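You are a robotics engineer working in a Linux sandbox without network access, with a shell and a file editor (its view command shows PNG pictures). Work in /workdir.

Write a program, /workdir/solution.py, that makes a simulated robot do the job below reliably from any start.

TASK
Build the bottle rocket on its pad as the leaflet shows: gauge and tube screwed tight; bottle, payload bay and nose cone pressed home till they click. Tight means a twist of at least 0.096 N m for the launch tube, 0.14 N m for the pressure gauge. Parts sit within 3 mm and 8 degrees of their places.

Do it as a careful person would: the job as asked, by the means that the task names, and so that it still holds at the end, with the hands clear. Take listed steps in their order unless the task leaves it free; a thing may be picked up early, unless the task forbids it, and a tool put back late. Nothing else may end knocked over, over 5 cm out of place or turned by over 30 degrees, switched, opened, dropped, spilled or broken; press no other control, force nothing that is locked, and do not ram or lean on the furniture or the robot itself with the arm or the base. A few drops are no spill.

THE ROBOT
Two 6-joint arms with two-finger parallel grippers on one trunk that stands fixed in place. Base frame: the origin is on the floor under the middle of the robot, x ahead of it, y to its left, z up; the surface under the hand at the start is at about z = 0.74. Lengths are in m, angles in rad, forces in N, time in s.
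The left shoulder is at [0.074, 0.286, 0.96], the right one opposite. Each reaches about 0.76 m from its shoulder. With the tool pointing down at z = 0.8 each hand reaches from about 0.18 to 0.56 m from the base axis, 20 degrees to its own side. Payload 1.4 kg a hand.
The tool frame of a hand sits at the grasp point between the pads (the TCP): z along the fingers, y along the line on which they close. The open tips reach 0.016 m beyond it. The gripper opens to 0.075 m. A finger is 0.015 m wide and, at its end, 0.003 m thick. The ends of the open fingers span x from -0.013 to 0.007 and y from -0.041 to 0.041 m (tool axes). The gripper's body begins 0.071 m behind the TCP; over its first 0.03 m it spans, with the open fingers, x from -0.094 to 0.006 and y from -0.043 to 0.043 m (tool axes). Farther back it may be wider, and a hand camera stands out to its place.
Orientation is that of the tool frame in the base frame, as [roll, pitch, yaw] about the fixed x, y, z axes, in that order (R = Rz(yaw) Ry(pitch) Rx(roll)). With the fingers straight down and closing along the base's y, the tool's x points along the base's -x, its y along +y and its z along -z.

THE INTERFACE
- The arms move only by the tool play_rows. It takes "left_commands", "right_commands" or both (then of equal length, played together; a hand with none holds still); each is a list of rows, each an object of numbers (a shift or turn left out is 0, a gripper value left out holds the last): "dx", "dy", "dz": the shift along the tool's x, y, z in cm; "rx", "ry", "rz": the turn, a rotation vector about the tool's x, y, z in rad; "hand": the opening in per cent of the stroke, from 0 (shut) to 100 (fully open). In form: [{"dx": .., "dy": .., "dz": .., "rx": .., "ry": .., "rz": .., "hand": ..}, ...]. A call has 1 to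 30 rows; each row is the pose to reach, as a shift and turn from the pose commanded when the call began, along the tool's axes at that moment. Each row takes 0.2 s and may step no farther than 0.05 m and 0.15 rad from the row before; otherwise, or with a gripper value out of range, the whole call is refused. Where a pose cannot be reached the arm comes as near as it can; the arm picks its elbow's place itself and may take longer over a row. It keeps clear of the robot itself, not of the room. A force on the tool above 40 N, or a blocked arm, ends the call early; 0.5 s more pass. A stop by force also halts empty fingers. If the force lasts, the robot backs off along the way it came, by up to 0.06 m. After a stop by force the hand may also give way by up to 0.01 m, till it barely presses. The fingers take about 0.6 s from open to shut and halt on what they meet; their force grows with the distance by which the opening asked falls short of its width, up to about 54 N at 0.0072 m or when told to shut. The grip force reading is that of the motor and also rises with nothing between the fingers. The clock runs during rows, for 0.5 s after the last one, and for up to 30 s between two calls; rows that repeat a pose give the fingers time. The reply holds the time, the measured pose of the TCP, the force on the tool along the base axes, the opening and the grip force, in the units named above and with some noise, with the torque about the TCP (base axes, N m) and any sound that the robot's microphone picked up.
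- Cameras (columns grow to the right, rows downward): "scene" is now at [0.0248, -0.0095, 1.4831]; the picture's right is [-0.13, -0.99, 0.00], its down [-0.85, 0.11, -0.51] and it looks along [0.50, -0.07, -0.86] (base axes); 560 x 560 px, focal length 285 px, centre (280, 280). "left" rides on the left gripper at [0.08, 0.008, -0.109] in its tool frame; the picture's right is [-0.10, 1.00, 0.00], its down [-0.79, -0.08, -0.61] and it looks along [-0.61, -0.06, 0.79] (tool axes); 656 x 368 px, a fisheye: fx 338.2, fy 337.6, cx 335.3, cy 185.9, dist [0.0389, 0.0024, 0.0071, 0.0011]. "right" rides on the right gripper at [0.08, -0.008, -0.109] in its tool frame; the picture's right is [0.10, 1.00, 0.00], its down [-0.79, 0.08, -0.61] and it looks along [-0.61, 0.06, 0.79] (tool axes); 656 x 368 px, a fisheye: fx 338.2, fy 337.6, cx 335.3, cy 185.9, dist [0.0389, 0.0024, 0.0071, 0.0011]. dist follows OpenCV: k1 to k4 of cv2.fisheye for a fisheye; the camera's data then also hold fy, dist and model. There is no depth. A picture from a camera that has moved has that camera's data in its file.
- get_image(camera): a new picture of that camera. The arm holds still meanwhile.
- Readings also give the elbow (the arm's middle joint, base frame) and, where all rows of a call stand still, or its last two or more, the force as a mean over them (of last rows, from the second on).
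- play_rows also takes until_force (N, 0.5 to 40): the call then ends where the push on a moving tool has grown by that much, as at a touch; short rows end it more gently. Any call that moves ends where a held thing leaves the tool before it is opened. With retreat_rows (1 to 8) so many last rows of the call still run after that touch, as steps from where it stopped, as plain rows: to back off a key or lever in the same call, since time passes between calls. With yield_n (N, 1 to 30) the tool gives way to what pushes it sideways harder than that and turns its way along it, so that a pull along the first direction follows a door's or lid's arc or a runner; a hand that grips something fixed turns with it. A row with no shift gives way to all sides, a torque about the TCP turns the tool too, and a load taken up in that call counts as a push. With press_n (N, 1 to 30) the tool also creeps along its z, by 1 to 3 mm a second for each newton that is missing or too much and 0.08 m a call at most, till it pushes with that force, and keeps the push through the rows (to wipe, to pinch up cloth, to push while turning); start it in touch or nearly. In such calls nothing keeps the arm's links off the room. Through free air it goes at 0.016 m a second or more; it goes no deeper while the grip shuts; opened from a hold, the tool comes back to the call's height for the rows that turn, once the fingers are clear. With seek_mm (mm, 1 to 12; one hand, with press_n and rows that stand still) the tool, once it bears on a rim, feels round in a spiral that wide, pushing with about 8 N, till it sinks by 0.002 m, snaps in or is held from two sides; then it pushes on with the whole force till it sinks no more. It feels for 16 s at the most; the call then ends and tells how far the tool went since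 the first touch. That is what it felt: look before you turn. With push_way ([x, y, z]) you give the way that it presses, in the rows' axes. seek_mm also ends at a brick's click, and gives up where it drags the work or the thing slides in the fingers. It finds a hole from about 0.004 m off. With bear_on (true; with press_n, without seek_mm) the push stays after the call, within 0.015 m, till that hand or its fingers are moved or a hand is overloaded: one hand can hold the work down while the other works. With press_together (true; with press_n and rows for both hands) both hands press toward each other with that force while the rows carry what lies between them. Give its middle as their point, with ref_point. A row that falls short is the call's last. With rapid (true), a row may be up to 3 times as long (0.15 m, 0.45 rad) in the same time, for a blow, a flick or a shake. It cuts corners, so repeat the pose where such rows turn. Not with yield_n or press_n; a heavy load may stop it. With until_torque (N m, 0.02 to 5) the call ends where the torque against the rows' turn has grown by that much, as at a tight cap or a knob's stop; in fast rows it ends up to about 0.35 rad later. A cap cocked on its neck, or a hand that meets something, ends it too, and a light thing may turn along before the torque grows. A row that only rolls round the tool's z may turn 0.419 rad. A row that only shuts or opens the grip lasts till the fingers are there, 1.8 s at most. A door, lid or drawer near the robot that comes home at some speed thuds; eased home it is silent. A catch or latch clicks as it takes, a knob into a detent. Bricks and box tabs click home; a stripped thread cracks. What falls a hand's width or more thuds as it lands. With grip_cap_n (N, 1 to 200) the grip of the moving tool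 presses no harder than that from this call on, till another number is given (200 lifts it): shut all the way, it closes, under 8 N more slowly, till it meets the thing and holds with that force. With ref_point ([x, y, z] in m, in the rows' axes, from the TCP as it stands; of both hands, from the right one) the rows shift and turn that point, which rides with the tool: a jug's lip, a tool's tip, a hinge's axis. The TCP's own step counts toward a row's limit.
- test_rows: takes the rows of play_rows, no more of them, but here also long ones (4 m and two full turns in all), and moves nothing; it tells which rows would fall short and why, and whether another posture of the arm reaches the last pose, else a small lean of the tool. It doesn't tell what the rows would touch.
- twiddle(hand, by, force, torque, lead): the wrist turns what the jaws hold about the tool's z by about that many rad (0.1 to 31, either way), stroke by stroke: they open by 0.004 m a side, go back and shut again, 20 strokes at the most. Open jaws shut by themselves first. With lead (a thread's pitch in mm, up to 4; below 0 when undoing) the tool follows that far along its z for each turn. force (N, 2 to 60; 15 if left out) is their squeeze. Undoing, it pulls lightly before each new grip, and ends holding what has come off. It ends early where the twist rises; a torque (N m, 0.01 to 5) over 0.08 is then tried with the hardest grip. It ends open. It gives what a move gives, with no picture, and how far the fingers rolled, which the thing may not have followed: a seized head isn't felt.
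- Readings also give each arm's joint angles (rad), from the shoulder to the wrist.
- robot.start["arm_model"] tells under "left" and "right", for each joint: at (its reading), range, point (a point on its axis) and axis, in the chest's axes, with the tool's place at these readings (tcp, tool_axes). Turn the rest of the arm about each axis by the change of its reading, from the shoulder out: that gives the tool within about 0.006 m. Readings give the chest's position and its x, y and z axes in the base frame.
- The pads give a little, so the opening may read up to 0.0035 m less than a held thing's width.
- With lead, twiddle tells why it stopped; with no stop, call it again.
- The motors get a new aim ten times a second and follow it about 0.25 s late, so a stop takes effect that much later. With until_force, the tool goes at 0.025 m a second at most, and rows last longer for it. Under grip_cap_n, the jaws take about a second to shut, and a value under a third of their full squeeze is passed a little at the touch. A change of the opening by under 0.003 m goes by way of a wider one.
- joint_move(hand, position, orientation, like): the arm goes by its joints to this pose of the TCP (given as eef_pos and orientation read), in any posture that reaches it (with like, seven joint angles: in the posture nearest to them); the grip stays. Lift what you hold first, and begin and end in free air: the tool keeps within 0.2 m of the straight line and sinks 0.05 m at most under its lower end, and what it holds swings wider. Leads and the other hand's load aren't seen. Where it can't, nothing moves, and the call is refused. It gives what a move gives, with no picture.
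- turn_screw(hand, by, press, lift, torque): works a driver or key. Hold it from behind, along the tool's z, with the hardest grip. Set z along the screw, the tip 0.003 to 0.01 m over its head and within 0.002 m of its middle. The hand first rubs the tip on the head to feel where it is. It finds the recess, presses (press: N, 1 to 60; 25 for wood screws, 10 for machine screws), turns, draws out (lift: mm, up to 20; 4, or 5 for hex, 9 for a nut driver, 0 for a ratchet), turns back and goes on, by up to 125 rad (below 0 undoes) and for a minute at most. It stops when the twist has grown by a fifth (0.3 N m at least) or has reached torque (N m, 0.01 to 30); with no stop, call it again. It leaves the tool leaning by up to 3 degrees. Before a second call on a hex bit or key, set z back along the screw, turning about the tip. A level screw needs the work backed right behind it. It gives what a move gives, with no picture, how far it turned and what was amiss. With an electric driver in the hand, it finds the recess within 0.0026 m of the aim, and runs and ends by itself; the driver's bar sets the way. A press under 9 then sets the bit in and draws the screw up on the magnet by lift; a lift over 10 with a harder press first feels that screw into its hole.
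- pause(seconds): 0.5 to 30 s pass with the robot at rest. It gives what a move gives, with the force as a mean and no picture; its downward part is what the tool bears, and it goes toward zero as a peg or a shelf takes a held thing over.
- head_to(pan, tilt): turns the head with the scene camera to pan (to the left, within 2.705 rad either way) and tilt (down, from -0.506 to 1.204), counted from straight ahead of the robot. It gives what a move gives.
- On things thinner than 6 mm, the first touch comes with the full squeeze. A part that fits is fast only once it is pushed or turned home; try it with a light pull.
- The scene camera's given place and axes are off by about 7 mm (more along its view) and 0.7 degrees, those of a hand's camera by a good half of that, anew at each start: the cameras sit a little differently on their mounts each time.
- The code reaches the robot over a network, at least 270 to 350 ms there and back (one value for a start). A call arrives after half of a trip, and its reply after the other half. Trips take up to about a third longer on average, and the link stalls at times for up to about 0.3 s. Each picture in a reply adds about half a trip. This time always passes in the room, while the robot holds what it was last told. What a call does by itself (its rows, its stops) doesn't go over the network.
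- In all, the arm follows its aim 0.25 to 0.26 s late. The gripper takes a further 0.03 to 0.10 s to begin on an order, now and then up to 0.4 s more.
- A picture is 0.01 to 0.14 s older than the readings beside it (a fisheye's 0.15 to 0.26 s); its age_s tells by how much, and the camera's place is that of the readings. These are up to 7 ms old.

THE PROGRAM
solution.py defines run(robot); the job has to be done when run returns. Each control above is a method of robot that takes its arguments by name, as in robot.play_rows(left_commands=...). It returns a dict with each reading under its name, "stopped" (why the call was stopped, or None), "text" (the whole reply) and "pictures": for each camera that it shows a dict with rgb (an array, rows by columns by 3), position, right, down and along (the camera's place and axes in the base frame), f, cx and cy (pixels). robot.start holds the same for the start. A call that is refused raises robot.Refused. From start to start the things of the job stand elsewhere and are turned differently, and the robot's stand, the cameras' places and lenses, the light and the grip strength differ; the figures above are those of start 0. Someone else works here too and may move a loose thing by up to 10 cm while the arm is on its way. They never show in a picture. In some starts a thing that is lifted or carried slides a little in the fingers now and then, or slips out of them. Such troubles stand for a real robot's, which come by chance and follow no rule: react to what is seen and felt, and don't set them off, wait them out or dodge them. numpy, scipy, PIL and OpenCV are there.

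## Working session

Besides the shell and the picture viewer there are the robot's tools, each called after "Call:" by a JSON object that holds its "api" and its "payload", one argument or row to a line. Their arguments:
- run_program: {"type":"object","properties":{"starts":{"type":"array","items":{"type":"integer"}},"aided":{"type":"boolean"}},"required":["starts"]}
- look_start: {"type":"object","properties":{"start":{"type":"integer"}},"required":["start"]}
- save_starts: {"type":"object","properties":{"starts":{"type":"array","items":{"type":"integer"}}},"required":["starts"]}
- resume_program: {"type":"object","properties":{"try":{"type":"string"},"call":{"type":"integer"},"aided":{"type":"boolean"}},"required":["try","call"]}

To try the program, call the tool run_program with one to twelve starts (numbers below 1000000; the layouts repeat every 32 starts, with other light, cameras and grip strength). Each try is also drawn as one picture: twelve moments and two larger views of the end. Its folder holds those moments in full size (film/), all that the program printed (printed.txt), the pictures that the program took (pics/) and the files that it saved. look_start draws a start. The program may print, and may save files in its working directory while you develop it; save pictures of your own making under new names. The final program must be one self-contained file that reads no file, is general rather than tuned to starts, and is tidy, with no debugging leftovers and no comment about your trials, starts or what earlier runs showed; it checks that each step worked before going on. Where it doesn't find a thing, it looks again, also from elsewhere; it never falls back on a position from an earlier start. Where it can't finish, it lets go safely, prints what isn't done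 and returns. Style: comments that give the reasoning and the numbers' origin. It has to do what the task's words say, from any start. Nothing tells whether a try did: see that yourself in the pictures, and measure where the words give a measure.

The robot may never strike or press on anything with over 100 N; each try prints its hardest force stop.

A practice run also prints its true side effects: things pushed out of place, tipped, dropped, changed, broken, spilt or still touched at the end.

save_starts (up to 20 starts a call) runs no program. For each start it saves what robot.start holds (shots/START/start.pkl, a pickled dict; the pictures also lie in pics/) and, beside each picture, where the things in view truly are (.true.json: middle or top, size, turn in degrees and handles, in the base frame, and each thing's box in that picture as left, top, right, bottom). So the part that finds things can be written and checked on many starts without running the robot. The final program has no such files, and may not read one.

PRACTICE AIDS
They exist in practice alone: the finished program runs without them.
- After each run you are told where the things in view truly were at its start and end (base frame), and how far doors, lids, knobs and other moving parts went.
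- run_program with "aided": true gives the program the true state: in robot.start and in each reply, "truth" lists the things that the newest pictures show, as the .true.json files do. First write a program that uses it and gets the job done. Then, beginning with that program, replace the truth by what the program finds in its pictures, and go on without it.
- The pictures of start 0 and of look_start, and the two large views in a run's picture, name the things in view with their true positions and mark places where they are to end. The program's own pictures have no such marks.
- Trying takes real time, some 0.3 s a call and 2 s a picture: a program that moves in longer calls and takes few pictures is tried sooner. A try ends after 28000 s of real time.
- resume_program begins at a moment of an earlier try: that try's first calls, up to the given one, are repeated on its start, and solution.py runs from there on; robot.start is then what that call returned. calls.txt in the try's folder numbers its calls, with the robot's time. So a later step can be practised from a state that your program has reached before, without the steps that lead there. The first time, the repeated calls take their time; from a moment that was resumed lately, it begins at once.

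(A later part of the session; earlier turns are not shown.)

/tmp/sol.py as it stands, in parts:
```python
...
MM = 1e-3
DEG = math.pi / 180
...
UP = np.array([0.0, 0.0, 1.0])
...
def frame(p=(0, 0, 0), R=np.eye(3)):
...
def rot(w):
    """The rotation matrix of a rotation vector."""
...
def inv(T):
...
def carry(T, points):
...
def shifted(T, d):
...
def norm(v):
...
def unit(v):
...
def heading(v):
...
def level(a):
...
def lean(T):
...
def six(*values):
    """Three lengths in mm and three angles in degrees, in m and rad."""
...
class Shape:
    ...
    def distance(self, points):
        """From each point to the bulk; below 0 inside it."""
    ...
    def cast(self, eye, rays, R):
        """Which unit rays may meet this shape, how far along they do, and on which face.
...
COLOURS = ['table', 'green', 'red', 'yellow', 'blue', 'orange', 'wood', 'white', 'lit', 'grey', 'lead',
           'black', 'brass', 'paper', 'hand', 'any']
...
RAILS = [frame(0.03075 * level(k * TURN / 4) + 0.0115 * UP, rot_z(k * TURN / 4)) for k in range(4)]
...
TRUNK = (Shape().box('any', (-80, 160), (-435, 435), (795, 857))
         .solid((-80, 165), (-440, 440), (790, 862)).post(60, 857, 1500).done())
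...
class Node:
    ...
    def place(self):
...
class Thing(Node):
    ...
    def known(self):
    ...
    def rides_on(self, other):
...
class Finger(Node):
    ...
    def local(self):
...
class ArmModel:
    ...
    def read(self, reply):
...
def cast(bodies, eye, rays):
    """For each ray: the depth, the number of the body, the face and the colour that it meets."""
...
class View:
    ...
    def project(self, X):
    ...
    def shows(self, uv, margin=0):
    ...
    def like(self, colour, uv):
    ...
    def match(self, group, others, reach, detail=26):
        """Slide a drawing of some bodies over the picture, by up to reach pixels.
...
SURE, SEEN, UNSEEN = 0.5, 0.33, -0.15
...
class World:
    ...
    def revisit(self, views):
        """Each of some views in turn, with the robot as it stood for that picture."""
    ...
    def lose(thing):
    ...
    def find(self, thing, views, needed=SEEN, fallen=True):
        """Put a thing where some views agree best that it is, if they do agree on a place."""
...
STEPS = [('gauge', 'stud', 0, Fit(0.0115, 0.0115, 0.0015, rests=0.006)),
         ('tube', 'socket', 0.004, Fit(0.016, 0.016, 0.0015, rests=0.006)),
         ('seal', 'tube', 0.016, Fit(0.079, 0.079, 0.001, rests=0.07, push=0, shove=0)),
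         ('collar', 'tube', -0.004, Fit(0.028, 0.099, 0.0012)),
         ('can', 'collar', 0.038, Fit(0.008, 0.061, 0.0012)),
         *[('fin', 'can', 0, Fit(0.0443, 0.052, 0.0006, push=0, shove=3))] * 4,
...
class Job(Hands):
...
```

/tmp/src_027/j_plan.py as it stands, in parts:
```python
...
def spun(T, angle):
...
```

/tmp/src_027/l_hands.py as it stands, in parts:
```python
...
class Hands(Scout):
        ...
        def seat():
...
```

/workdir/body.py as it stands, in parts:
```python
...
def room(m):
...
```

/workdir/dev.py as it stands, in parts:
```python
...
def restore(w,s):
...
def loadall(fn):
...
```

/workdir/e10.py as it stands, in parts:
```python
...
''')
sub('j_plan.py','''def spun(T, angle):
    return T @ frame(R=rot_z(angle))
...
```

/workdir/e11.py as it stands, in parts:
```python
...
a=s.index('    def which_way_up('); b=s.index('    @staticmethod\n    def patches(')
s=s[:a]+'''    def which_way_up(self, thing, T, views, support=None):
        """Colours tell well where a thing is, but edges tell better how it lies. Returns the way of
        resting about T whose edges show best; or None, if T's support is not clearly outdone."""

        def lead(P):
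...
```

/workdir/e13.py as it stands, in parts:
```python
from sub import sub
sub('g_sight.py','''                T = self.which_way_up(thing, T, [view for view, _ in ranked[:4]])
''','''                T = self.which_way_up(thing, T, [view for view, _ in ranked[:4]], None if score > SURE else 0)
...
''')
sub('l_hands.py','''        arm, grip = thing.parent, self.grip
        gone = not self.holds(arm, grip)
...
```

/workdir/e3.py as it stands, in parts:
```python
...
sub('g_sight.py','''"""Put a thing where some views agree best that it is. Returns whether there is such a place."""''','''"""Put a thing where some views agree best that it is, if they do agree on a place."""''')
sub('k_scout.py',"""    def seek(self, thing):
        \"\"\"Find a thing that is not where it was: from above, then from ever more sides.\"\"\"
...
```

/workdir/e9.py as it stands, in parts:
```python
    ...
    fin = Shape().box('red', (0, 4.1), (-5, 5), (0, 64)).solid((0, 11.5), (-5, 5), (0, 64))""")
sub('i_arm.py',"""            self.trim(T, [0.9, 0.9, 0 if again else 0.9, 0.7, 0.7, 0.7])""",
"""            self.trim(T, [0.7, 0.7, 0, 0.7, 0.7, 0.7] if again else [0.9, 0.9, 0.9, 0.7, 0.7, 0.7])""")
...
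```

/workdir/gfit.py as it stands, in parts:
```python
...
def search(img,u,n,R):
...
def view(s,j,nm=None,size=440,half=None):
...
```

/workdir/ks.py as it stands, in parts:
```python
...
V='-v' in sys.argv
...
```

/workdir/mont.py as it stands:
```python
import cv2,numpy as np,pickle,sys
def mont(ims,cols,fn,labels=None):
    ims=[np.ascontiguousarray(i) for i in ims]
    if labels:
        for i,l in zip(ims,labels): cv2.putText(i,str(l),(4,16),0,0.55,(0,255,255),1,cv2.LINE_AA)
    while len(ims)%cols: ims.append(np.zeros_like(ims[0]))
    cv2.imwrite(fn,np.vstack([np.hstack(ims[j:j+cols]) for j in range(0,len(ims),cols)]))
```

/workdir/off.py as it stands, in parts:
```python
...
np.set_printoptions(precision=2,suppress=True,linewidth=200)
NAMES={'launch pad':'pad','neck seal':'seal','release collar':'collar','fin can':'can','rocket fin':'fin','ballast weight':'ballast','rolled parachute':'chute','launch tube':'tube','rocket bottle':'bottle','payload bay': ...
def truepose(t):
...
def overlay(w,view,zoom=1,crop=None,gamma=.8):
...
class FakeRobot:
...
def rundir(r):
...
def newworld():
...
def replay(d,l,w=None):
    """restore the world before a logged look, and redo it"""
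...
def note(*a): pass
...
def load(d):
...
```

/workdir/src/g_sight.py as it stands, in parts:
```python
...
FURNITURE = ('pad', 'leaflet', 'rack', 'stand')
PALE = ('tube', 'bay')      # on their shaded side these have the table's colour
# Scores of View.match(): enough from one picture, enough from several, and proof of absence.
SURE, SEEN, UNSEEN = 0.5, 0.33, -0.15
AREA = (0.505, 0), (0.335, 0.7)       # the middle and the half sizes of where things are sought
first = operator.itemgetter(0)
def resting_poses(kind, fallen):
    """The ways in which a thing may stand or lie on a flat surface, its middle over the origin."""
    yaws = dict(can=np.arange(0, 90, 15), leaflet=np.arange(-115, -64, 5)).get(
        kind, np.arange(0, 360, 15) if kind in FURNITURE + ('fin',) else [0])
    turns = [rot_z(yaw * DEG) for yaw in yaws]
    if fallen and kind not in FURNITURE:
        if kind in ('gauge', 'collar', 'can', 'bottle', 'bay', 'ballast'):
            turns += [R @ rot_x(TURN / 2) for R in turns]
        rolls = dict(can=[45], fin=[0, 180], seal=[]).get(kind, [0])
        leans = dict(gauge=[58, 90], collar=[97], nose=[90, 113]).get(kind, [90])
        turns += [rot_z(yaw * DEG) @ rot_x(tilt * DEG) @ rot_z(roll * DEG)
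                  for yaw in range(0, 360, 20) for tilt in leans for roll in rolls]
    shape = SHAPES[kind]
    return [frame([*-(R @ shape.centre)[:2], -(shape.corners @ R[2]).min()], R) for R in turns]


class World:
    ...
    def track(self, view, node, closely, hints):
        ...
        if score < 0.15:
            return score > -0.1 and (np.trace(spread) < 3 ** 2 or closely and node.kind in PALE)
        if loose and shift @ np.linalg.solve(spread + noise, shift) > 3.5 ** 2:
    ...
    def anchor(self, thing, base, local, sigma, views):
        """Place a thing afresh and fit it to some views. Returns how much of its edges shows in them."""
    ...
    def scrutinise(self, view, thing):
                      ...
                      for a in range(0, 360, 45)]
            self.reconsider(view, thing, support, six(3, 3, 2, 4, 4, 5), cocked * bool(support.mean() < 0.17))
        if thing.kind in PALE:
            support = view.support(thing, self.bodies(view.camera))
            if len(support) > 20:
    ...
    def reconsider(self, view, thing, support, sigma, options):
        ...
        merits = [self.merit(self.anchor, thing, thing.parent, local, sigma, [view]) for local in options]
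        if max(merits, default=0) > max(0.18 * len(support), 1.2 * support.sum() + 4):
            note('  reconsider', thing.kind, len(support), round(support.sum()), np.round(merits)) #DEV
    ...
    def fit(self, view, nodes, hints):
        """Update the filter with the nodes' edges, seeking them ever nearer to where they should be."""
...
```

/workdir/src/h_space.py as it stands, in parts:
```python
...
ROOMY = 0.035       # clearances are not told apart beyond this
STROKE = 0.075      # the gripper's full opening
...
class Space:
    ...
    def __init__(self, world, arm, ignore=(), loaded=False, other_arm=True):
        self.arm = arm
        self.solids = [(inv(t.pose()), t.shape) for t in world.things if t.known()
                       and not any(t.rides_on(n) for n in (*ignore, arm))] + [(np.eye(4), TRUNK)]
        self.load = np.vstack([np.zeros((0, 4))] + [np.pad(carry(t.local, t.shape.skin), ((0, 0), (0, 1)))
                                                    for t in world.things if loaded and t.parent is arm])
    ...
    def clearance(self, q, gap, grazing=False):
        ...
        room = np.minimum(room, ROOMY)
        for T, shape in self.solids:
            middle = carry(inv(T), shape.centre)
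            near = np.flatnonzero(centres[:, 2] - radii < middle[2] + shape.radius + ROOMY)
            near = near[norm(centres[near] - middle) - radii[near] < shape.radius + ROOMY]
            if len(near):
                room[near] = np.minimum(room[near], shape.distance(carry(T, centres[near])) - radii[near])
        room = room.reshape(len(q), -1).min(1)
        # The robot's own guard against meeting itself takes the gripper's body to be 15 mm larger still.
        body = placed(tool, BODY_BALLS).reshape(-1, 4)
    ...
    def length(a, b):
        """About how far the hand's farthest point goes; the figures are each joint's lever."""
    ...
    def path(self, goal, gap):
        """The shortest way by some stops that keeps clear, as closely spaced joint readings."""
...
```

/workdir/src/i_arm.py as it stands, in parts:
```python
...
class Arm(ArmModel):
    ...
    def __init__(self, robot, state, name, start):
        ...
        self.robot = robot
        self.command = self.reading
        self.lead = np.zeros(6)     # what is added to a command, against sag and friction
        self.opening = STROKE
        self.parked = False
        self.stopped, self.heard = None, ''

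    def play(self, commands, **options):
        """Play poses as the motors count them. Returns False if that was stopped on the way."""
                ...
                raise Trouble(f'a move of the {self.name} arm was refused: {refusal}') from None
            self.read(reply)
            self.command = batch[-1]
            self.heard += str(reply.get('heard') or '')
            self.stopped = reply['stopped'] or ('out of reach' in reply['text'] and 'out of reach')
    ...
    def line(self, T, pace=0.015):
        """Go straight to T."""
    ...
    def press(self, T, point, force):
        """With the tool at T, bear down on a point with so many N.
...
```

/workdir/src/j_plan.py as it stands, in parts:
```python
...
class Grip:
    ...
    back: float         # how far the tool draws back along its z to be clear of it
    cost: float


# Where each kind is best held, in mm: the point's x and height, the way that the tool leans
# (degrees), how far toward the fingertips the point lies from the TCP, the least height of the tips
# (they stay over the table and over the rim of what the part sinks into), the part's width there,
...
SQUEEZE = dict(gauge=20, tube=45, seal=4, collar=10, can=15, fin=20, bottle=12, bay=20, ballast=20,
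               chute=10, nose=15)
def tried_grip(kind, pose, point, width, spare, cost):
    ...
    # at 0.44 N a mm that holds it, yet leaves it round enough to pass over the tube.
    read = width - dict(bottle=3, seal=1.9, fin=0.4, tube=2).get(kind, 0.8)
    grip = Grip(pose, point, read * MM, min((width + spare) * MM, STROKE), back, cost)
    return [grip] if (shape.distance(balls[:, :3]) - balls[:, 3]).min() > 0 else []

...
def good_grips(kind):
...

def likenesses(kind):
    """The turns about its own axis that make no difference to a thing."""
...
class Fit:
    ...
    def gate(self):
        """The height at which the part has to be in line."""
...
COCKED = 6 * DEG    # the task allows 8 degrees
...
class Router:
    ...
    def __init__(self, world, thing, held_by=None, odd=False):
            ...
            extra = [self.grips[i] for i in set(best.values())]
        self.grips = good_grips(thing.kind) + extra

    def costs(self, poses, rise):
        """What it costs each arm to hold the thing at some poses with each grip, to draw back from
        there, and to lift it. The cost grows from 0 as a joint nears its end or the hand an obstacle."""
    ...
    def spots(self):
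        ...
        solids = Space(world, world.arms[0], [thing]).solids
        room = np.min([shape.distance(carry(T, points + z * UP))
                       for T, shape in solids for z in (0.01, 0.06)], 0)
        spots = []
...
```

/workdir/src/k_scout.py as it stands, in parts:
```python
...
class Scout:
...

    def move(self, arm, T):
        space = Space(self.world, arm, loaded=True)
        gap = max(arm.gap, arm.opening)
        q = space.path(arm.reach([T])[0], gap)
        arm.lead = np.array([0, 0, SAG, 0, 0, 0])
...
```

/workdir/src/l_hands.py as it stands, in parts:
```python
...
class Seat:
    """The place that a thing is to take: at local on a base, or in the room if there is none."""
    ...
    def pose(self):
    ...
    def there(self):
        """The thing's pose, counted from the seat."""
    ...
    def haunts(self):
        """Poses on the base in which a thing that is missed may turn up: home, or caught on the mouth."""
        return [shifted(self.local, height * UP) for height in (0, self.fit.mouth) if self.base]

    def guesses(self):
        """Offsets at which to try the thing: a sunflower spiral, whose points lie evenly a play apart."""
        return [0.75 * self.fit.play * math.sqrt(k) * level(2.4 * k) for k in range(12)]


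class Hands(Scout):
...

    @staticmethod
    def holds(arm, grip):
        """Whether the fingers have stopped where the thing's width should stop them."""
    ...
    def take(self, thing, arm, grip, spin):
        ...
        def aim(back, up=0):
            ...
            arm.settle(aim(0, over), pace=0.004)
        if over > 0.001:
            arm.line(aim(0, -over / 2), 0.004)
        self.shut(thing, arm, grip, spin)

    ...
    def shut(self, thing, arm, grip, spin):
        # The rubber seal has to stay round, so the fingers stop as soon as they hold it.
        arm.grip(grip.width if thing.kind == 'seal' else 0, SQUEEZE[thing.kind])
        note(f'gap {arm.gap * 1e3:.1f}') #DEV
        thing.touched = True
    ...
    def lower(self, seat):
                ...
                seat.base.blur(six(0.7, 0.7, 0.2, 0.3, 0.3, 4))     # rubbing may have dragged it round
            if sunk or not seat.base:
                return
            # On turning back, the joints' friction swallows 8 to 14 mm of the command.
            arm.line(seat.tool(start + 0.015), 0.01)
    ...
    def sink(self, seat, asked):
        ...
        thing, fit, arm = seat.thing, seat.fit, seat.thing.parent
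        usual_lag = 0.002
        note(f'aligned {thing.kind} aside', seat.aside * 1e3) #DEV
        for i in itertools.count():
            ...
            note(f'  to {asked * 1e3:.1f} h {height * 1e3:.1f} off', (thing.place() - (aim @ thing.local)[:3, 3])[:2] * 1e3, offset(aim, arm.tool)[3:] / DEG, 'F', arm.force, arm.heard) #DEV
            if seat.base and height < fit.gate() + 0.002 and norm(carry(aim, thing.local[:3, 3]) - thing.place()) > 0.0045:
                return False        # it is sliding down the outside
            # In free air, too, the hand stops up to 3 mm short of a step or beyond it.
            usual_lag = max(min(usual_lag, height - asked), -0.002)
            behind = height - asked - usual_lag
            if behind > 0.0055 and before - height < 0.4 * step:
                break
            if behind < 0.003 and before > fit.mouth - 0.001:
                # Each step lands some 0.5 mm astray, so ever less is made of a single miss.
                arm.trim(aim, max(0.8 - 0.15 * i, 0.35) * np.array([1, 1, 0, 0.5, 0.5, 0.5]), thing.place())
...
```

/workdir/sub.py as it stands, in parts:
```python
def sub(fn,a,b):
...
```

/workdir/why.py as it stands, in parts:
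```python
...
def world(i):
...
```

View /workdir/v/a.png

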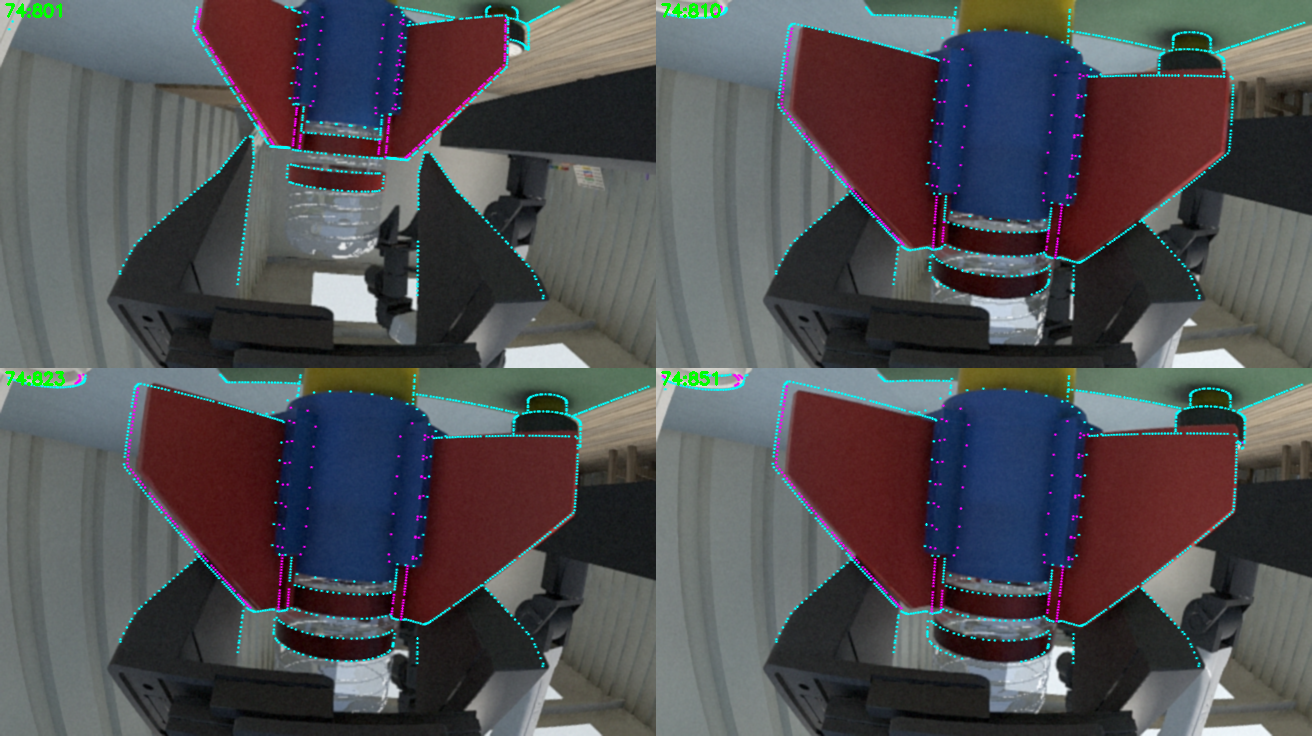

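```bash
cd /workdir && for d in runs/03[0-4]_*; do echo -n "$(basename $d): "; grep -E "askew|=== bottle|=== nose" $d/log.txt | sed 's/.*askew //; s/.*=== //' | uniq | tr '\n' ' ' | cut -c1-90; echo; done | grep bottle; cat sub.py; cat ks.py | head -70
```

```text
030_start12: 1.7 bottle 
030_start3: -30.3 -0.0 bottle nose 
030_start4: -28.2 0.6 bottle nose 
030_start8: -0.6 bottle nose 
032_start32: 0.2 bottle 0.3 nose -0.1 
032_start33: -0.1 bottle -1.9 nose -0.8 
032_start34: 0.5 bottle 0.2 
032_start37: 0.4 bottle -0.5 nose -0.5 
032_start38: -35.3 0.4 bottle 0.6 nose 0.5 
032_start42: 1.4 bottle 1.7 
034_start51: 0.9 bottle 1.0 nose 0.9 
034_start53: -0.8 bottle -0.9 nose -0.6 
034_start54: -28.5 -0.0 bottle 0.0 
034_start66: 0.2 bottle 0.3 nose 0.5 
034_start74: 0.5 bottle 44.6 40.5 42.0 38.0 27.9 3.5 
034_start76: -0.6 bottle -0.5 nose -0.4 
def sub(fn,a,b):
    fn='/workdir/'+(fn if fn in('dev.py','ks.py','off.py','gmm.py') else 'src/'+fn)
    s=open(fn).read(); assert s.count(a)==1,(fn,s.count(a),a); open(fn,'w').write(s.replace(a,b))
# kinematic dry run of the job's logic on surveyed worlds
exec(open('/workdir/off.py').read())
LOG=[]
def note(*a): LOG.append(' '.join(map(str,a)))
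def mark(j): pass
def done(*a): return False
def one(i):
    LOG.clear(); j=Job(FakeRobot()); w=j.world; restore(w,pickle.load(open(f'/workdir/worlds/{i}.pkl','rb'))); st=dict(calls=0,rows=0,looks=0,turn={})
    for a in w.arms: a.correct(0); a.command=a.reading
    def play(a,commands,**o):
        a.parked=False; st['calls']+=1; st['rows']+=len(commands); T=commands[-1]; a.command=T
        a.read({f'{a.name}_eef_pos':T[:3,3]-SAG*UP,f'{a.name}_orientation':Rotation.from_matrix(T[:3,:3]).as_euler('xyz'),f'{a.name}_finger_gap':a.opening or st['width'],f'{a.name}_wrist_force':np.zeros(3),f'{a.name}_moment':np.zeros(3)})
        a.heard='snap'; return True
    Arm.play=play
    def shut(t,a,g,s): st['width']=g.width; Hands.shut(j,t,a,g,s)
    def look(*a,**k): st['looks']+=1
    def stroke(seat,angle):
        t=seat.thing
        if st['turn'].get(t,0)>dict(gauge=19,tube=13)[t.kind]: return 0,True
        went,_=Job.stroke(j,seat,angle); st['turn'][t]=st['turn'].get(t,0)-went; st[t.kind]=st.get(t.kind,0)+1; return went,False
    def confirm(seat,*a,**k): t,l=seat.thing,seat.local; t.local=spun(l,heading((inv(l)@t.local)[:3,0])); t.built=True
    def seek(t):
        if not t.found: t.found=True; t.local=shifted(t.local,-.06*level(heading(t.place()-shoulder(1))))
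    j.seek=seek; j.click_home=lambda s:True; Arm.press=lambda *a:None; j.shut=shut; j.look=look; j.survey=lambda:None; j.stroke=stroke; j.confirm=confirm; w.poll=lambda *a:(0,); w.anchor=lambda *a:0; t0=time.time(); end='ok'
    try: j.work()
    except Exception as e:
        import traceback; end=repr(e) if isinstance(e,Trouble) else traceback.format_exc()[-330:]
    L=[l for l in LOG if l.startswith(('TROUBLE','turn can','===','leg','helper') if V else ('TROUBLE','turn can')) or l.startswith('leg') and 'goal' not in l]
    L=[l for k,l in enumerate(L) if l not in L[max(k-1,0):k] or l.startswith('turn')]
    st.pop('turn'); st.pop('width',0)
    return f'{i} {end} {st} {time.time()-t0:.0f}s | '+'; '.join(L).replace('turn can','tc')
V='-v' in sys.argv
if __name__=='__main__':
    from multiprocessing import Pool
    ids=[int(a) for a in sys.argv[1:] if a!='-v'] or sorted(int(f[:-4]) for f in os.listdir('worlds'))
    with Pool(int(os.environ.get('NP',2))) as P:
        for s in P.imap(one,ids): print(s[:2200],flush=True)
```

```bash
cd /workdir && cat > /tmp/e1.py <<'E'
import sys; sys.path.insert(0,'/workdir')
from sub import sub
# A: resync
sub('i_arm.py',"""        self.stopped, self.heard = None, ''
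""","""        self.stopped, self.heard = None, ''
        self.adrift, self.joint_angles = False, None
""")
sub('i_arm.py',"""            self.read(reply)
            self.command = batch[-1]
""","""            self.read(reply)
            self.command, self.joint_angles = batch[-1], reply[f'{self.name}_joint angles']
""")
sub('i_arm.py',"""                self.command = self.reading
                return False
        return True
""","""                self.command, self.adrift = self.reading, True
                return False
        return True

    def take_bearings(self):
        \"\"\"After a stop, rows count from where the tool was at that moment, which is not told. Half a
        degree of doubt is 5 mm at arm's length. A move by the joints is given outright, and ends that.\"\"\"
        here = self.reading
        with contextlib.suppress(self.robot.Refused):
            self.read(self.robot.joint_move(
                hand=self.name, position=here[:3, 3].tolist(), like=list(self.joint_angles),
                orientation=Rotation.from_matrix(here[:3, :3]).as_euler('xyz').tolist()))
            self.command, self.adrift = here, False
""")
sub('k_scout.py',"""    def move(self, arm, T):
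""","""    def move(self, arm, T):
        if arm.adrift:
            arm.take_bearings()
""")
# F/G: berth for the bottle
sub('h_space.py',"""        self.solids = [(inv(t.pose()), t.shape) for t in world.things if t.known()
                       and not any(t.rides_on(n) for n in (*ignore, arm))] + [(np.eye(4), TRUNK)]
""","""        # The loose bottle stands on its neck and falls at a touch, so it is given a wider berth.
        self.solids = [(inv(t.pose()), t.shape, 0.012 * (t.kind == 'bottle' and not t.parent))
                       for t in world.things if t.known() and not any(t.rides_on(n) for n in (*ignore, arm))]
        self.solids.append((np.eye(4), TRUNK, 0))
""")
sub('h_space.py',"""        for T, shape in self.solids:
            middle = carry(inv(T), shape.centre)
            near = np.flatnonzero(centres[:, 2] - radii < middle[2] + shape.radius + ROOMY)
            near = near[norm(centres[near] - middle) - radii[near] < shape.radius + ROOMY]
            if len(near):
                room[near] = np.minimum(room[near], shape.distance(carry(T, centres[near])) - radii[near])
""","""        for T, shape, berth in self.solids:
            middle, far = carry(inv(T), shape.centre), shape.radius + berth + ROOMY
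            near = np.flatnonzero(centres[:, 2] - radii < middle[2] + far)
            near = near[norm(centres[near] - middle) - radii[near] < far]
            if len(near):
                room[near] = np.minimum(room[near], shape.distance(carry(T, centres[near])) - radii[near] - berth)
""")
sub('h_space.py',"to be 15 mm larger still","to be 12 mm larger still")
sub('j_plan.py',"""        room = np.min([shape.distance(carry(T, points + z * UP))
                       for T, shape in solids for z in (0.01, 0.06)], 0)""","""        room = np.min([shape.distance(carry(T, points + z * UP)) - berth
                       for T, shape, berth in solids for z in (0.01, 0.06)], 0)""")
# grips that don't clamp
sub('j_plan.py',"""    cost: float


# Where each""","""    cost: float
    shut: float = 0     # the opening that is asked for in order to hold it


# Where each""")
sub('j_plan.py',"""    read = width - dict(bottle=3, seal=1.9, fin=0.4, tube=2).get(kind, 0.8)
    grip = Grip(pose, point, read * MM, min((width + spare) * MM, STROKE), back, cost)
""","""    read = (width - dict(bottle=3, seal=1.9, fin=0.4, tube=2).get(kind, 0.8)) * MM
    grip = Grip(pose, point, read, min((width + spare) * MM, STROKE), back, cost, read * (kind == 'seal'))
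""")
sub('j_plan.py',"""def likenesses(kind):""","""def forks():
    \"\"\"With the bottle on, the fingers can't get round the can. They turn it by forking a fin loosely.\"\"\"
    return [dataclasses.replace(grip, pose=RAILS[0] @ grip.pose, point=carry(RAILS[0], grip.point),
                                width=0.0065, shut=0.0065) for grip in good_grips('fin')]


def likenesses(kind):""")
sub('j_plan.py',"""        self.grips = good_grips(thing.kind) + extra
""","""        self.grips = good_grips(thing.kind) + extra
        if thing.kind == 'can' and world.parts['bottle'].built:
            self.grips = forks()
""")
sub('l_hands.py',"""        # The rubber seal has to stay round, so the fingers stop as soon as they hold it.
        arm.grip(grip.width if thing.kind == 'seal' else 0, SQUEEZE[thing.kind])
""","""        arm.grip(grip.shut, SQUEEZE[thing.kind])
""")
# D1: tips on the table
sub('l_hands.py',"""        if over > 0.001:
            arm.line(aim(0, -over / 2), 0.004)
""","""        if over > 0.003:
            arm.press(aim(0), thing.place(), 2.5)      # the table sets the height better than the joints can
        elif over > 0.001:
            arm.line(aim(0, -over / 2), 0.004)
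""")
# B: descent
sub('l_hands.py',"""            if sunk or not seat.base:
                return
""","""            if sunk or not seat.base or fit.snaps and 'snap' in arm.heard:
                return
""")
sub('l_hands.py',"""        usual_lag = 0.002
""","""        behind = 0
""")
sub('l_hands.py',"""            if seat.base and height < fit.gate() + 0.002 and norm(carry(aim, thing.local[:3, 3]) - thing.place()) > 0.0045:
                return False        # it is sliding down the outside
            # In free air, too, the hand stops up to 3 mm short of a step or beyond it.
            usual_lag = max(min(usual_lag, height - asked), -0.002)
            behind = height - asked - usual_lag
            if behind > 0.0055 and before - height < 0.4 * step:
                break
            if behind < 0.003 and before > fit.mouth - 0.001:
""","""            if (seat.base and fit.mouth - 0.015 < height < fit.gate() + 0.002
                    and norm(carry(aim, thing.local[:3, 3]) - thing.place()) > 0.0045):
                return False        # it is sliding down the outside
            # In free air, too, the hand sticks now and then for up to 7 mm of the command. So falling
            # behind counts only at heights where there is something to meet.
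            may_meet = height < fit.mouth + 0.003 or abs(height - fit.gate()) < 0.003
            behind = max(behind + step - (before - height), 0) * may_meet
            if before - height < 0.4 * step and (behind > 0.006 or height - asked > 0.014):
                break
            if behind < 0.0035 and before > fit.mouth - 0.001:
""")
# E
sub('g_sight.py',"""PALE = ('tube', 'bay')      # on their shaded side these have the table's colour
""","""PALE = ('tube', 'bay')      # on their shaded side these have the table's colour
FAINT = ('seal', 'bottle')  # their edges tell little: the one is mostly hidden, the other clear
""")
sub('g_sight.py',"or closely and node.kind in PALE)","or closely and node.kind not in FAINT)")
sub('g_sight.py',"""        if thing.kind in PALE:
            support = view.support""","""        if thing.kind not in FAINT:     # in deep shade or glare, its edges still show that it is there
            support = view.support""")
sub('g_sight.py',"1.2 * support.sum() + 4):","1.6 * support.sum() + 8):")
# C
sub('g_sight.py',"""cocked * bool(support.mean() < 0.17))
""","""cocked * bool(support.mean() < 0.17))
            self.mind_the_grooves(view, thing)
""")
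sub('g_sight.py',"""    @staticmethod
    def patches(""","""    def mind_the_grooves(self, view, can):
        \"\"\"The rails' edges lie so close together that the fit can settle on the wrong ones. The groove
        down each rail is unmistakable: it is darker than the lips on both sides of it.\"\"\"
        turns = np.arange(-30, 31) * 0.5 * DEG
        bodies, T = self.bodies(view.camera), can.pose()
        facing = unit(carry(inv(T), view.camera.place()) * [1, 1, 0])
        spots = np.array([(x, y, z) for z in range(16, 51, 3) for x, y in ((36.5, 0), (38, -5.3), (38, 5.3))]) * MM
        darker, count = np.zeros((2, len(turns)))
        for rail in (rail for rail in RAILS if rail[:3, 0] @ facing > 0.6):
            uv = view.project(carry(spun(T, turns + heading(rail[:3, 0])), spots))
            bare = (view.shows(uv, 2) & (view.like(COLOURS.index('red'), uv) < 0.5)
                    & (view.cast(bodies, uv)[1] == [owner for _, _, owner in bodies].index(can)))
            light = np.log(cv2.remap(view.rgb, np.float32(uv), None, cv2.INTER_LINEAR).sum(-1) + 24)
            light, bare = light.reshape(len(turns), -1, 3), bare.reshape(len(turns), -1, 3).all(-1)
            darker += ((light[..., 1:].min(-1) - light[..., 0]) * bare).sum(1)
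            count += bare.sum(1)
        darker /= np.maximum(count, 8)
        turn = turns[darker.argmax()]
        if darker.max() > max(0.55, 2 * darker[len(turns) // 2]) and abs(turn) > 2.2 * DEG and lean(can.local) < COCKED:
            note('  grooves %.1f %.2f' % (turn / DEG, darker.max())) #DEV
            self.anchor(can, can.parent, spun(can.local, turn), six(0.5, 0.5, 0.6, 0.5, 0.5, 1), [view])

    @staticmethod
    def patches(""")
# D4
sub('g_sight.py',"rolls = dict(can=[45], fin=[0, 180], seal=[]).get(kind, [0])","rolls = dict(can=[45], fin=[0, 180]).get(kind, [0])")
sub('g_sight.py',"(0.335, 0.7) ","(0.335, 0.63)")
E
python3 /tmp/e1.py; grep -n "AREA" src/*.py | cut -c1-170; python3 - <<'E'
import pickle,glob,numpy as np
exec(open('/workdir/off.py').read())
P=[]
for f in glob.glob('worlds/*.pkl'):
    w=newworld(); restore(w,pickle.load(open(f,'rb'))); l=w.parts['leaflet']; P.append(l.place()[:2])
P=np.array(P); print(P.min(0),P.max(0))
E
```

```text
src/f_view.py:159:        wall = (behind > 8) & (abs(self.on_plane(uv, TABLE)[..., :2] - AREA[0]) > np.add(AREA[1], 0.1)).any(-1)
src/g_sight.py:21:AREA = (0.505, 0), (0.335, 0.63)      # the middle and the half sizes of where things are sought
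src/g_sight.py:205:            if score > 0.05 and (abs(T[:2, 3] - AREA[0]) < AREA[1]).all() and (
src/g_sight.py:349:        xy = grid(np.subtract(*AREA) - 0.03, (np.add(AREA[1], 0.03) * 2 / cell).astype(int), cell)
src/j_plan.py:212:        points = grid(np.subtract(*AREA), (np.array(AREA[1]) / 0.01).astype(int), 0.02).reshape(-1, 2)
[ 0.   -0.38] [0.81 0.1 ]
```

```bash
cd /workdir && export OMP_NUM_THREADS=1 OPENBLAS_NUM_THREADS=1; python3 - <<'E'
exec(open('/workdir/off.py').read())
np.set_printoptions(precision=1)
for d in sorted(glob.glob('runs/03[0-4]_*')):
    if not os.path.exists(d+'/looks.pkl'): continue
    last=None; out=[]
    for l in loadall(d+'/looks.pkl'):
        T={NAMES.get(t['name']):t for t in l['truth'] or []}
        if 'seal' in T and 'tube' in T:
            s,t=T['seal'],T['tube']; e=(np.array(s['centre'])-t['centre'])*1e3
            if norm(e[:2])<10 and -20<e[2]<56 and s['tilt']>6 and abs(t['centre'][2]-.814)<.003:
                k=(*e.round(),s['tilt'])
                if k!=last: out.append((l['n'],e.tolist(),s['tilt'],s['yaw']))
                else: out[-1]=out[-1]+(l['n'],)
                last=k
    if out: print(d,[(o[0],np.round(o[1],1).tolist(),*o[2:4],len(o)-4,o[-1]) for o in out])
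E
```

```text
runs/030_start2 [(301, [1.0, -1.0, 44.0], 19, -151.0, 83, 495)]
runs/030_start3 [(353, [0.0, 0.0, 52.0], 14, -138.0, 1, 354)]
runs/032_start37 [(298, [0.0, 0.0, 43.0], 13, -53.0, 6, 308)]
runs/034_start41 [(774, [5.0, 0.0, 49.0], 23, -45.0, 0, -45.0)]
runs/034_start43 [(346, [1.0, 0.0, 44.0], 17, -157.0, 6, 356), (364, [0.0, 0.0, 43.0], 15, -155.0, 14, 403)]
runs/034_start52 [(280, [0.0, 0.0, 44.0], 18, -114.0, 6, 290)]
runs/034_start53 [(293, [0.0, -1.0, 44.0], 18, -31.0, 2, 299)]
runs/034_start54 [(442, [1.0, -3.0, 46.0], 32, -154.0, 2, 448), (455, [1.0, -8.0, 43.0], 62, -164.0, 13, 486), (493, [1.0, -9.0, 42.0], 66, -163.0, 13, 524), (677, [0.0, 1.0, 42.0], 170, -172.0, 6, 687)]
runs/034_start71 [(305, [1.0, -1.0, 45.0], 24, -158.0, 6, 315), (322, [1.0, -1.0, 45.0], 26, -157.0, 13, 353), (360, [1.0, -1.0, 45.0], 24, -156.0, 13, 391), (398, [1.0, -1.0, 45.0], 22, -157.0, 13, 428), (438, [1.0, -1.0, 45.0], 25, -155.0, 13, 469), (478, [0.0, -1.0, 44.0], 23, -157.0, 13, 509), (518, [0.0, -1.0, 44.0], 21, -159.0, 13, 549), (558, [0.0, 0.0, 44.0], 18, -157.0, 13, 589)]
```

```bash
cd /workdir && export OMP_NUM_THREADS=1 OPENBLAS_NUM_THREADS=1; cat > /tmp/e2.py <<'E'
import sys; sys.path.insert(0,'/workdir')
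from sub import sub
sub('l_hands.py','''        """Poses on the base in which a thing that is missed may turn up: home, or caught on the mouth."""
        return [shifted(self.local, height * UP) for height in (0, self.fit.mouth) if self.base]
''','''        """Poses on the base in which a thing that is missed may turn up: home, or caught on the mouth."""
        poses = [shifted(self.local, height * UP) for height in (0, self.fit.mouth) if self.base]
        if self.base and self.thing.kind == 'seal':     # it cants, and jams with its low side on the tube
            poses += [self.local @ frame((self.fit.mouth - 0.004) * UP, rot(22 * DEG * level(a * DEG)))
                      @ frame(-self.thing.shape.centre) for a in range(0, 360, 45)]
        return poses
''')
E
python3 /tmp/e2.py; cat > wd.py <<'E'
exec(open('/workdir/off.py').read())
np.set_printoptions(precision=1)
for r,lo,hi in [('030_start2',301,310),('032_start37',298,304),('034_start43',346,352),('034_start52',280,286),('034_start53',293,299),('034_start54',442,448),('034_start71',305,311),('034_start51',264,268),('034_start41',774,781)]:
    d=rundir(r); L=[l for l in loadall(d+'/looks.pkl') if lo<=l['n']<=hi]
    j=Job(FakeRobot()); w=j.world; V=[]
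    for l in L: V.append(replay(d,l,w)[1])
    s=w.parts['seal']; tube=w.parts['tube']; s.seat=Seat(s,tube,frame(.016*UP),STEPS[2][3]); w.lose(s); t0=time.time()
    w.find(s,V,SEEN)
    t=[t for l in L for t in l['truth'] if t['name']=='neck seal'][-1:]
    print(r,[l['n'] for l in L],[p[0] for p in w.polls],s.found and (s.seat.there()[:3,3]*1e3,round(lean(s.pose())/DEG),round(heading(-s.pose()[:3,2])/DEG)),t and t[0]['tilt'],'%.1fs'%(time.time()-t0))
    if s.found:
        ims=globals().setdefault('ims',[])
        for v in list(w.revisit(V))[-2:]: pass
        for k,v in enumerate(w.revisit(V[-2:])):
            u=v.project(s.middle()).astype(int); u=np.clip(u,40,v.size-41); ims.append(overlay(w,v,2,(u[0]-40,u[1]-40,u[0]+40,u[1]+40)))
ims+=[ims[0]*0]*(-len(ims)%8); cv2.imwrite('v/a.png',np.vstack([np.hstack(ims[k:k+8]) for k in range(0,len(ims),8)]))
E
python3 wd.py
```

```text
030_start2 [301, 302, 304, 305, 307, 308] [-0.18, 0.26, 0.62, 0.39, 0.23, 0.12, 0.09, 0.17, 0.31, 0.51] (array([-0.1,  0.7, 73.1]), 19, 134) 19 0.9s
032_start37 [298, 299, 301, 302, 304] [-0.19, 0.33, 0.4, 0.37, 0.28, 0.22, 0.24, 0.36, 0.42, 0.5] (array([ 0.3,  0.8, 71.5]), 13, 96) 13 2.8s
034_start43 [346, 347, 349, 350, 352] [-0.16, 0.31, 0.49, 0.68, 0.49, 0.26, 0.14, 0.12, 0.17, 0.26] (array([ 0.3,  0.9, 72.9]), 17, 162) 17 1.0s
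034_start52 [280, 281, 283, 284, 286] [-0.12, 0.27, 0.7, 0.39, 0.02, -0.06, -0.06, -0.02, 0.09, 0.42] (array([ 0.4,  0.5, 72.4]), 18, 169) 18 0.4s
034_start53 [293, 294, 299] [0.0, 0.39, 0.63, 0.55, 0.44, 0.37, 0.39, 0.45, 0.53, 0.6] (array([ 0.7,  0.5, 72.2]), 17, 88) 18 0.8s
034_start54 [442, 443, 448] [0.0, 0.2, 0.49, 0.35, 0.33, 0.32, 0.3, 0.28, 0.42, 0.52] (array([ 0.1, -0.2, 74. ]), 29, 101) 32 1.5s
034_start71 [305, 306, 308, 309, 311] [-0.18, 0.31, 0.62, 0.4, 0.26, 0.11, 0.11, 0.19, 0.35, 0.53] (array([ 0.1,  0.4, 73.4]), 25, 125) 24 0.8s
034_start51 [264, 265, 267, 268] [0.35, -0.42, -0.44, -0.42, -0.41, -0.4, -0.45, -0.49, -0.51, -0.48] (array([-0.5,  0.1, -0.2]), 0, 170) 0 1.3s
034_start41 [774, 778, 779] [-0.1, -0.39, -0.46, -0.48, -0.47, -0.51, -0.55, -0.49, -0.45, -0.45] False 180 1.0s
```

View /workdir/v/a.png

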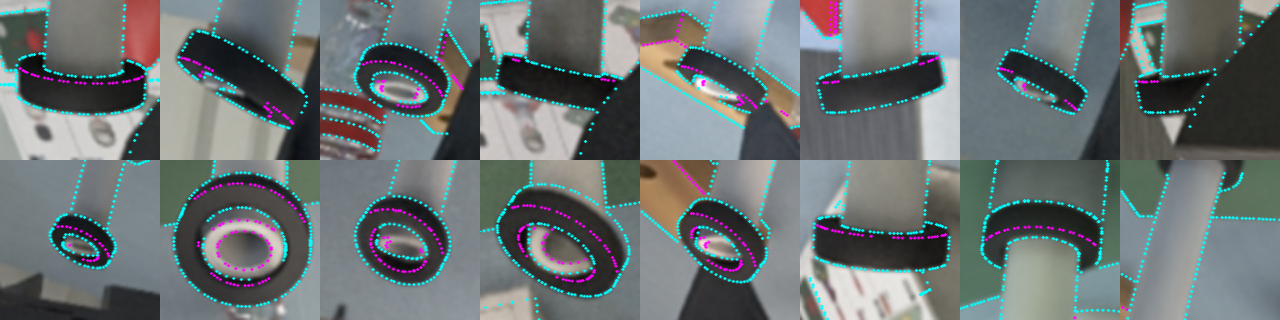

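```bash
cd /workdir && export OMP_NUM_THREADS=1 OPENBLAS_NUM_THREADS=1; cat > sb.py <<'E'
exec(open('/workdir/off.py').read())
import re
np.set_printoptions(precision=1)
W={'030_start2':134,'032_start37':96,'034_start43':162,'034_start52':169,'034_start53':88,'034_start54':101,'034_start71':125,'030_start3':0}
for d in sorted(glob.glob('runs/03[0-4]_*')):
    if not os.path.exists(d+'/moves.pkl'): continue
    txt=open(d+'/log.txt',errors='ignore').read()
    if 'aligned seal' not in txt and 'aligned seal' not in txt: continue
    M={m['n']:m for m in loadall(d+'/moves.pkl')}; cur=None; rows=[]; E=None
    for l in txt.split('\n'):
        m=re.match(r'\[(\d+)\] === (.*)',l)
        if m: cur=m[2].split()[0]
        if cur!='seal': continue
        m=re.search(r'seal \S+ e\[(.*?)\] t(\d+)/(\d+) \| tube \S+ e\[(.*?)\]',l)
        if m and not [r for r in rows if r[1]<80]: E=np.array(m[1].split(),float)-np.array(m[4].split(),float); tl=(m[2],m[3])
        m=re.match(r'\[(\d+)\]   to (\S+) h (\S+) off \[\s*(\S+)\s+(\S+?)\s*\]',l)
        if m:
            if rows and float(m[2])>rows[-1][4]+1: break
            rows.append((int(m[1]),float(m[3]),float(m[4]),float(m[5]),float(m[2])))
    if not rows or E is None: continue
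    mv=M[rows[-1][0]]; x=unit(mv['tool'][:3,0]*[1,1,0])[:2]; y=np.array([-x[1],x[0]]); f=lambda v:np.array([x@v[:2],y@v[:2]])
    print(d[5:].ljust(12),mv['arm'][0],'xdir %4.0f'%(heading(x)/DEG),'W' if d[5:] in W else ' ',W.get(d[5:],''),'err',f(E),'z %.1f'%E[2],tl,' '.join('%.0f:%.1f,%.1f'%(r[1],*f(np.array(r[2:4]))) for r in rows if 72<r[1]<82.5)[:130])
E
python3 sb.py
```

```text
030_start12  l xdir -124    err [-0.5  0.6] z 1.0 ('0', '3') 80:-0.4,0.4 76:-0.1,0.7 73:-0.2,-0.5
030_start3   r xdir -143 W 0 err [-0.   0.3] z 1.1 ('0', '1') 82:-0.0,0.1 82:0.1,0.0 80:0.1,0.7 79:0.1,0.5 79:-1.8,0.6 77:-1.6,0.9 76:-2.5,0.7
030_start4   r xdir -135    err [ 0.1 -0.6] z 0.9 ('0', '1') 82:0.8,-1.3 80:0.5,0.8 81:-0.7,-0.3 81:-0.8,0.3 80:-0.6,-0.3 78:-0.4,-0.1 77:-1.7,-0.4 73:-2.8,-0.8
032_start32  l xdir  145    err [-0.2  0.7] z 1.0 ('0', '1') 80:-1.2,0.0 79:-1.0,0.0 75:-1.0,0.3
032_start33  r xdir -129    err [-0.3  0.1] z 0.8 ('0', '2') 82:-0.2,-0.1 78:0.6,-0.3 77:-1.0,0.2 74:-1.0,0.2
032_start34  l xdir  159    err [-1.1  0.2] z 0.3 ('0', '1') 81:0.4,-0.3 79:0.0,0.2 77:-0.4,0.1 74:-0.2,-0.6
032_start37  l xdir  148 W 96 err [-0.7  0.4] z 1.2 ('0', '1') 80:0.1,1.2 77:-0.4,1.0 76:-0.3,0.3 75:-0.7,-0.8
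032_start38  l xdir  132    err [ 0.1 -0.1] z 0.9 ('0', '1') 81:1.3,0.1 81:0.3,0.4 82:-0.1,-0.0 81:-1.0,0.6 77:-1.6,-1.2 73:0.0,0.0
032_start39  l xdir  147    err [-0.6 -0.6] z 0.3 ('0', '0') 80:0.5,0.1 77:0.0,-0.2 76:0.2,0.1 74:-0.4,0.3
032_start42  l xdir  118    err [-0.8  0.3] z 0.5 ('2', '0') 79:0.9,-0.5 77:1.1,-0.2 77:-0.1,-0.8 77:-0.7,0.9
034_start51  l xdir -125    err [0.5 0.3] z 1.0 ('0', '0') 80:0.7,0.5 77:0.7,0.2 76:-0.5,-0.5 74:-0.6,0.1
034_start52  l xdir  140 W 169 err [-0.2 -0.3] z 1.0 ('0', '1') 81:0.1,-1.0 80:0.0,-0.6 78:-0.2,-0.2 77:-1.0,-0.6 75:-1.3,-0.8 75:-1.8,-0.6 74:-2.3,-0.5 73:-2.6,-0.8
034_start66  l xdir  151    err [-0.4 -1.1] z 0.9 ('0', '1') 82:-0.5,1.0 78:0.2,-0.7 78:-0.1,-1.2 76:0.3,-1.1 73:-0.1,-0.9
034_start71  l xdir  146 W 125 err [-0.7  0.2] z 0.2 ('0', '0') 82:-0.2,0.5 79:0.2,0.0 78:-0.3,-0.2 77:-0.6,-0.2 77:-1.6,-0.8 75:-2.8,-0.5 75:-3.6,0.6
034_start74  r xdir -135    err [-0.4  0.5] z 0.7 ('0', '1') 81:-1.1,0.2 80:-0.6,-0.6 78:-0.3,-0.4 77:-1.3,0.3 75:-1.9,0.2
034_start76  l xdir -125    err [-0.4 -0.1] z 0.6 ('0', '2') 81:0.1,-0.4 80:-0.1,0.4 78:-1.2,1.1 75:0.1,0.1 74:0.2,0.2
```

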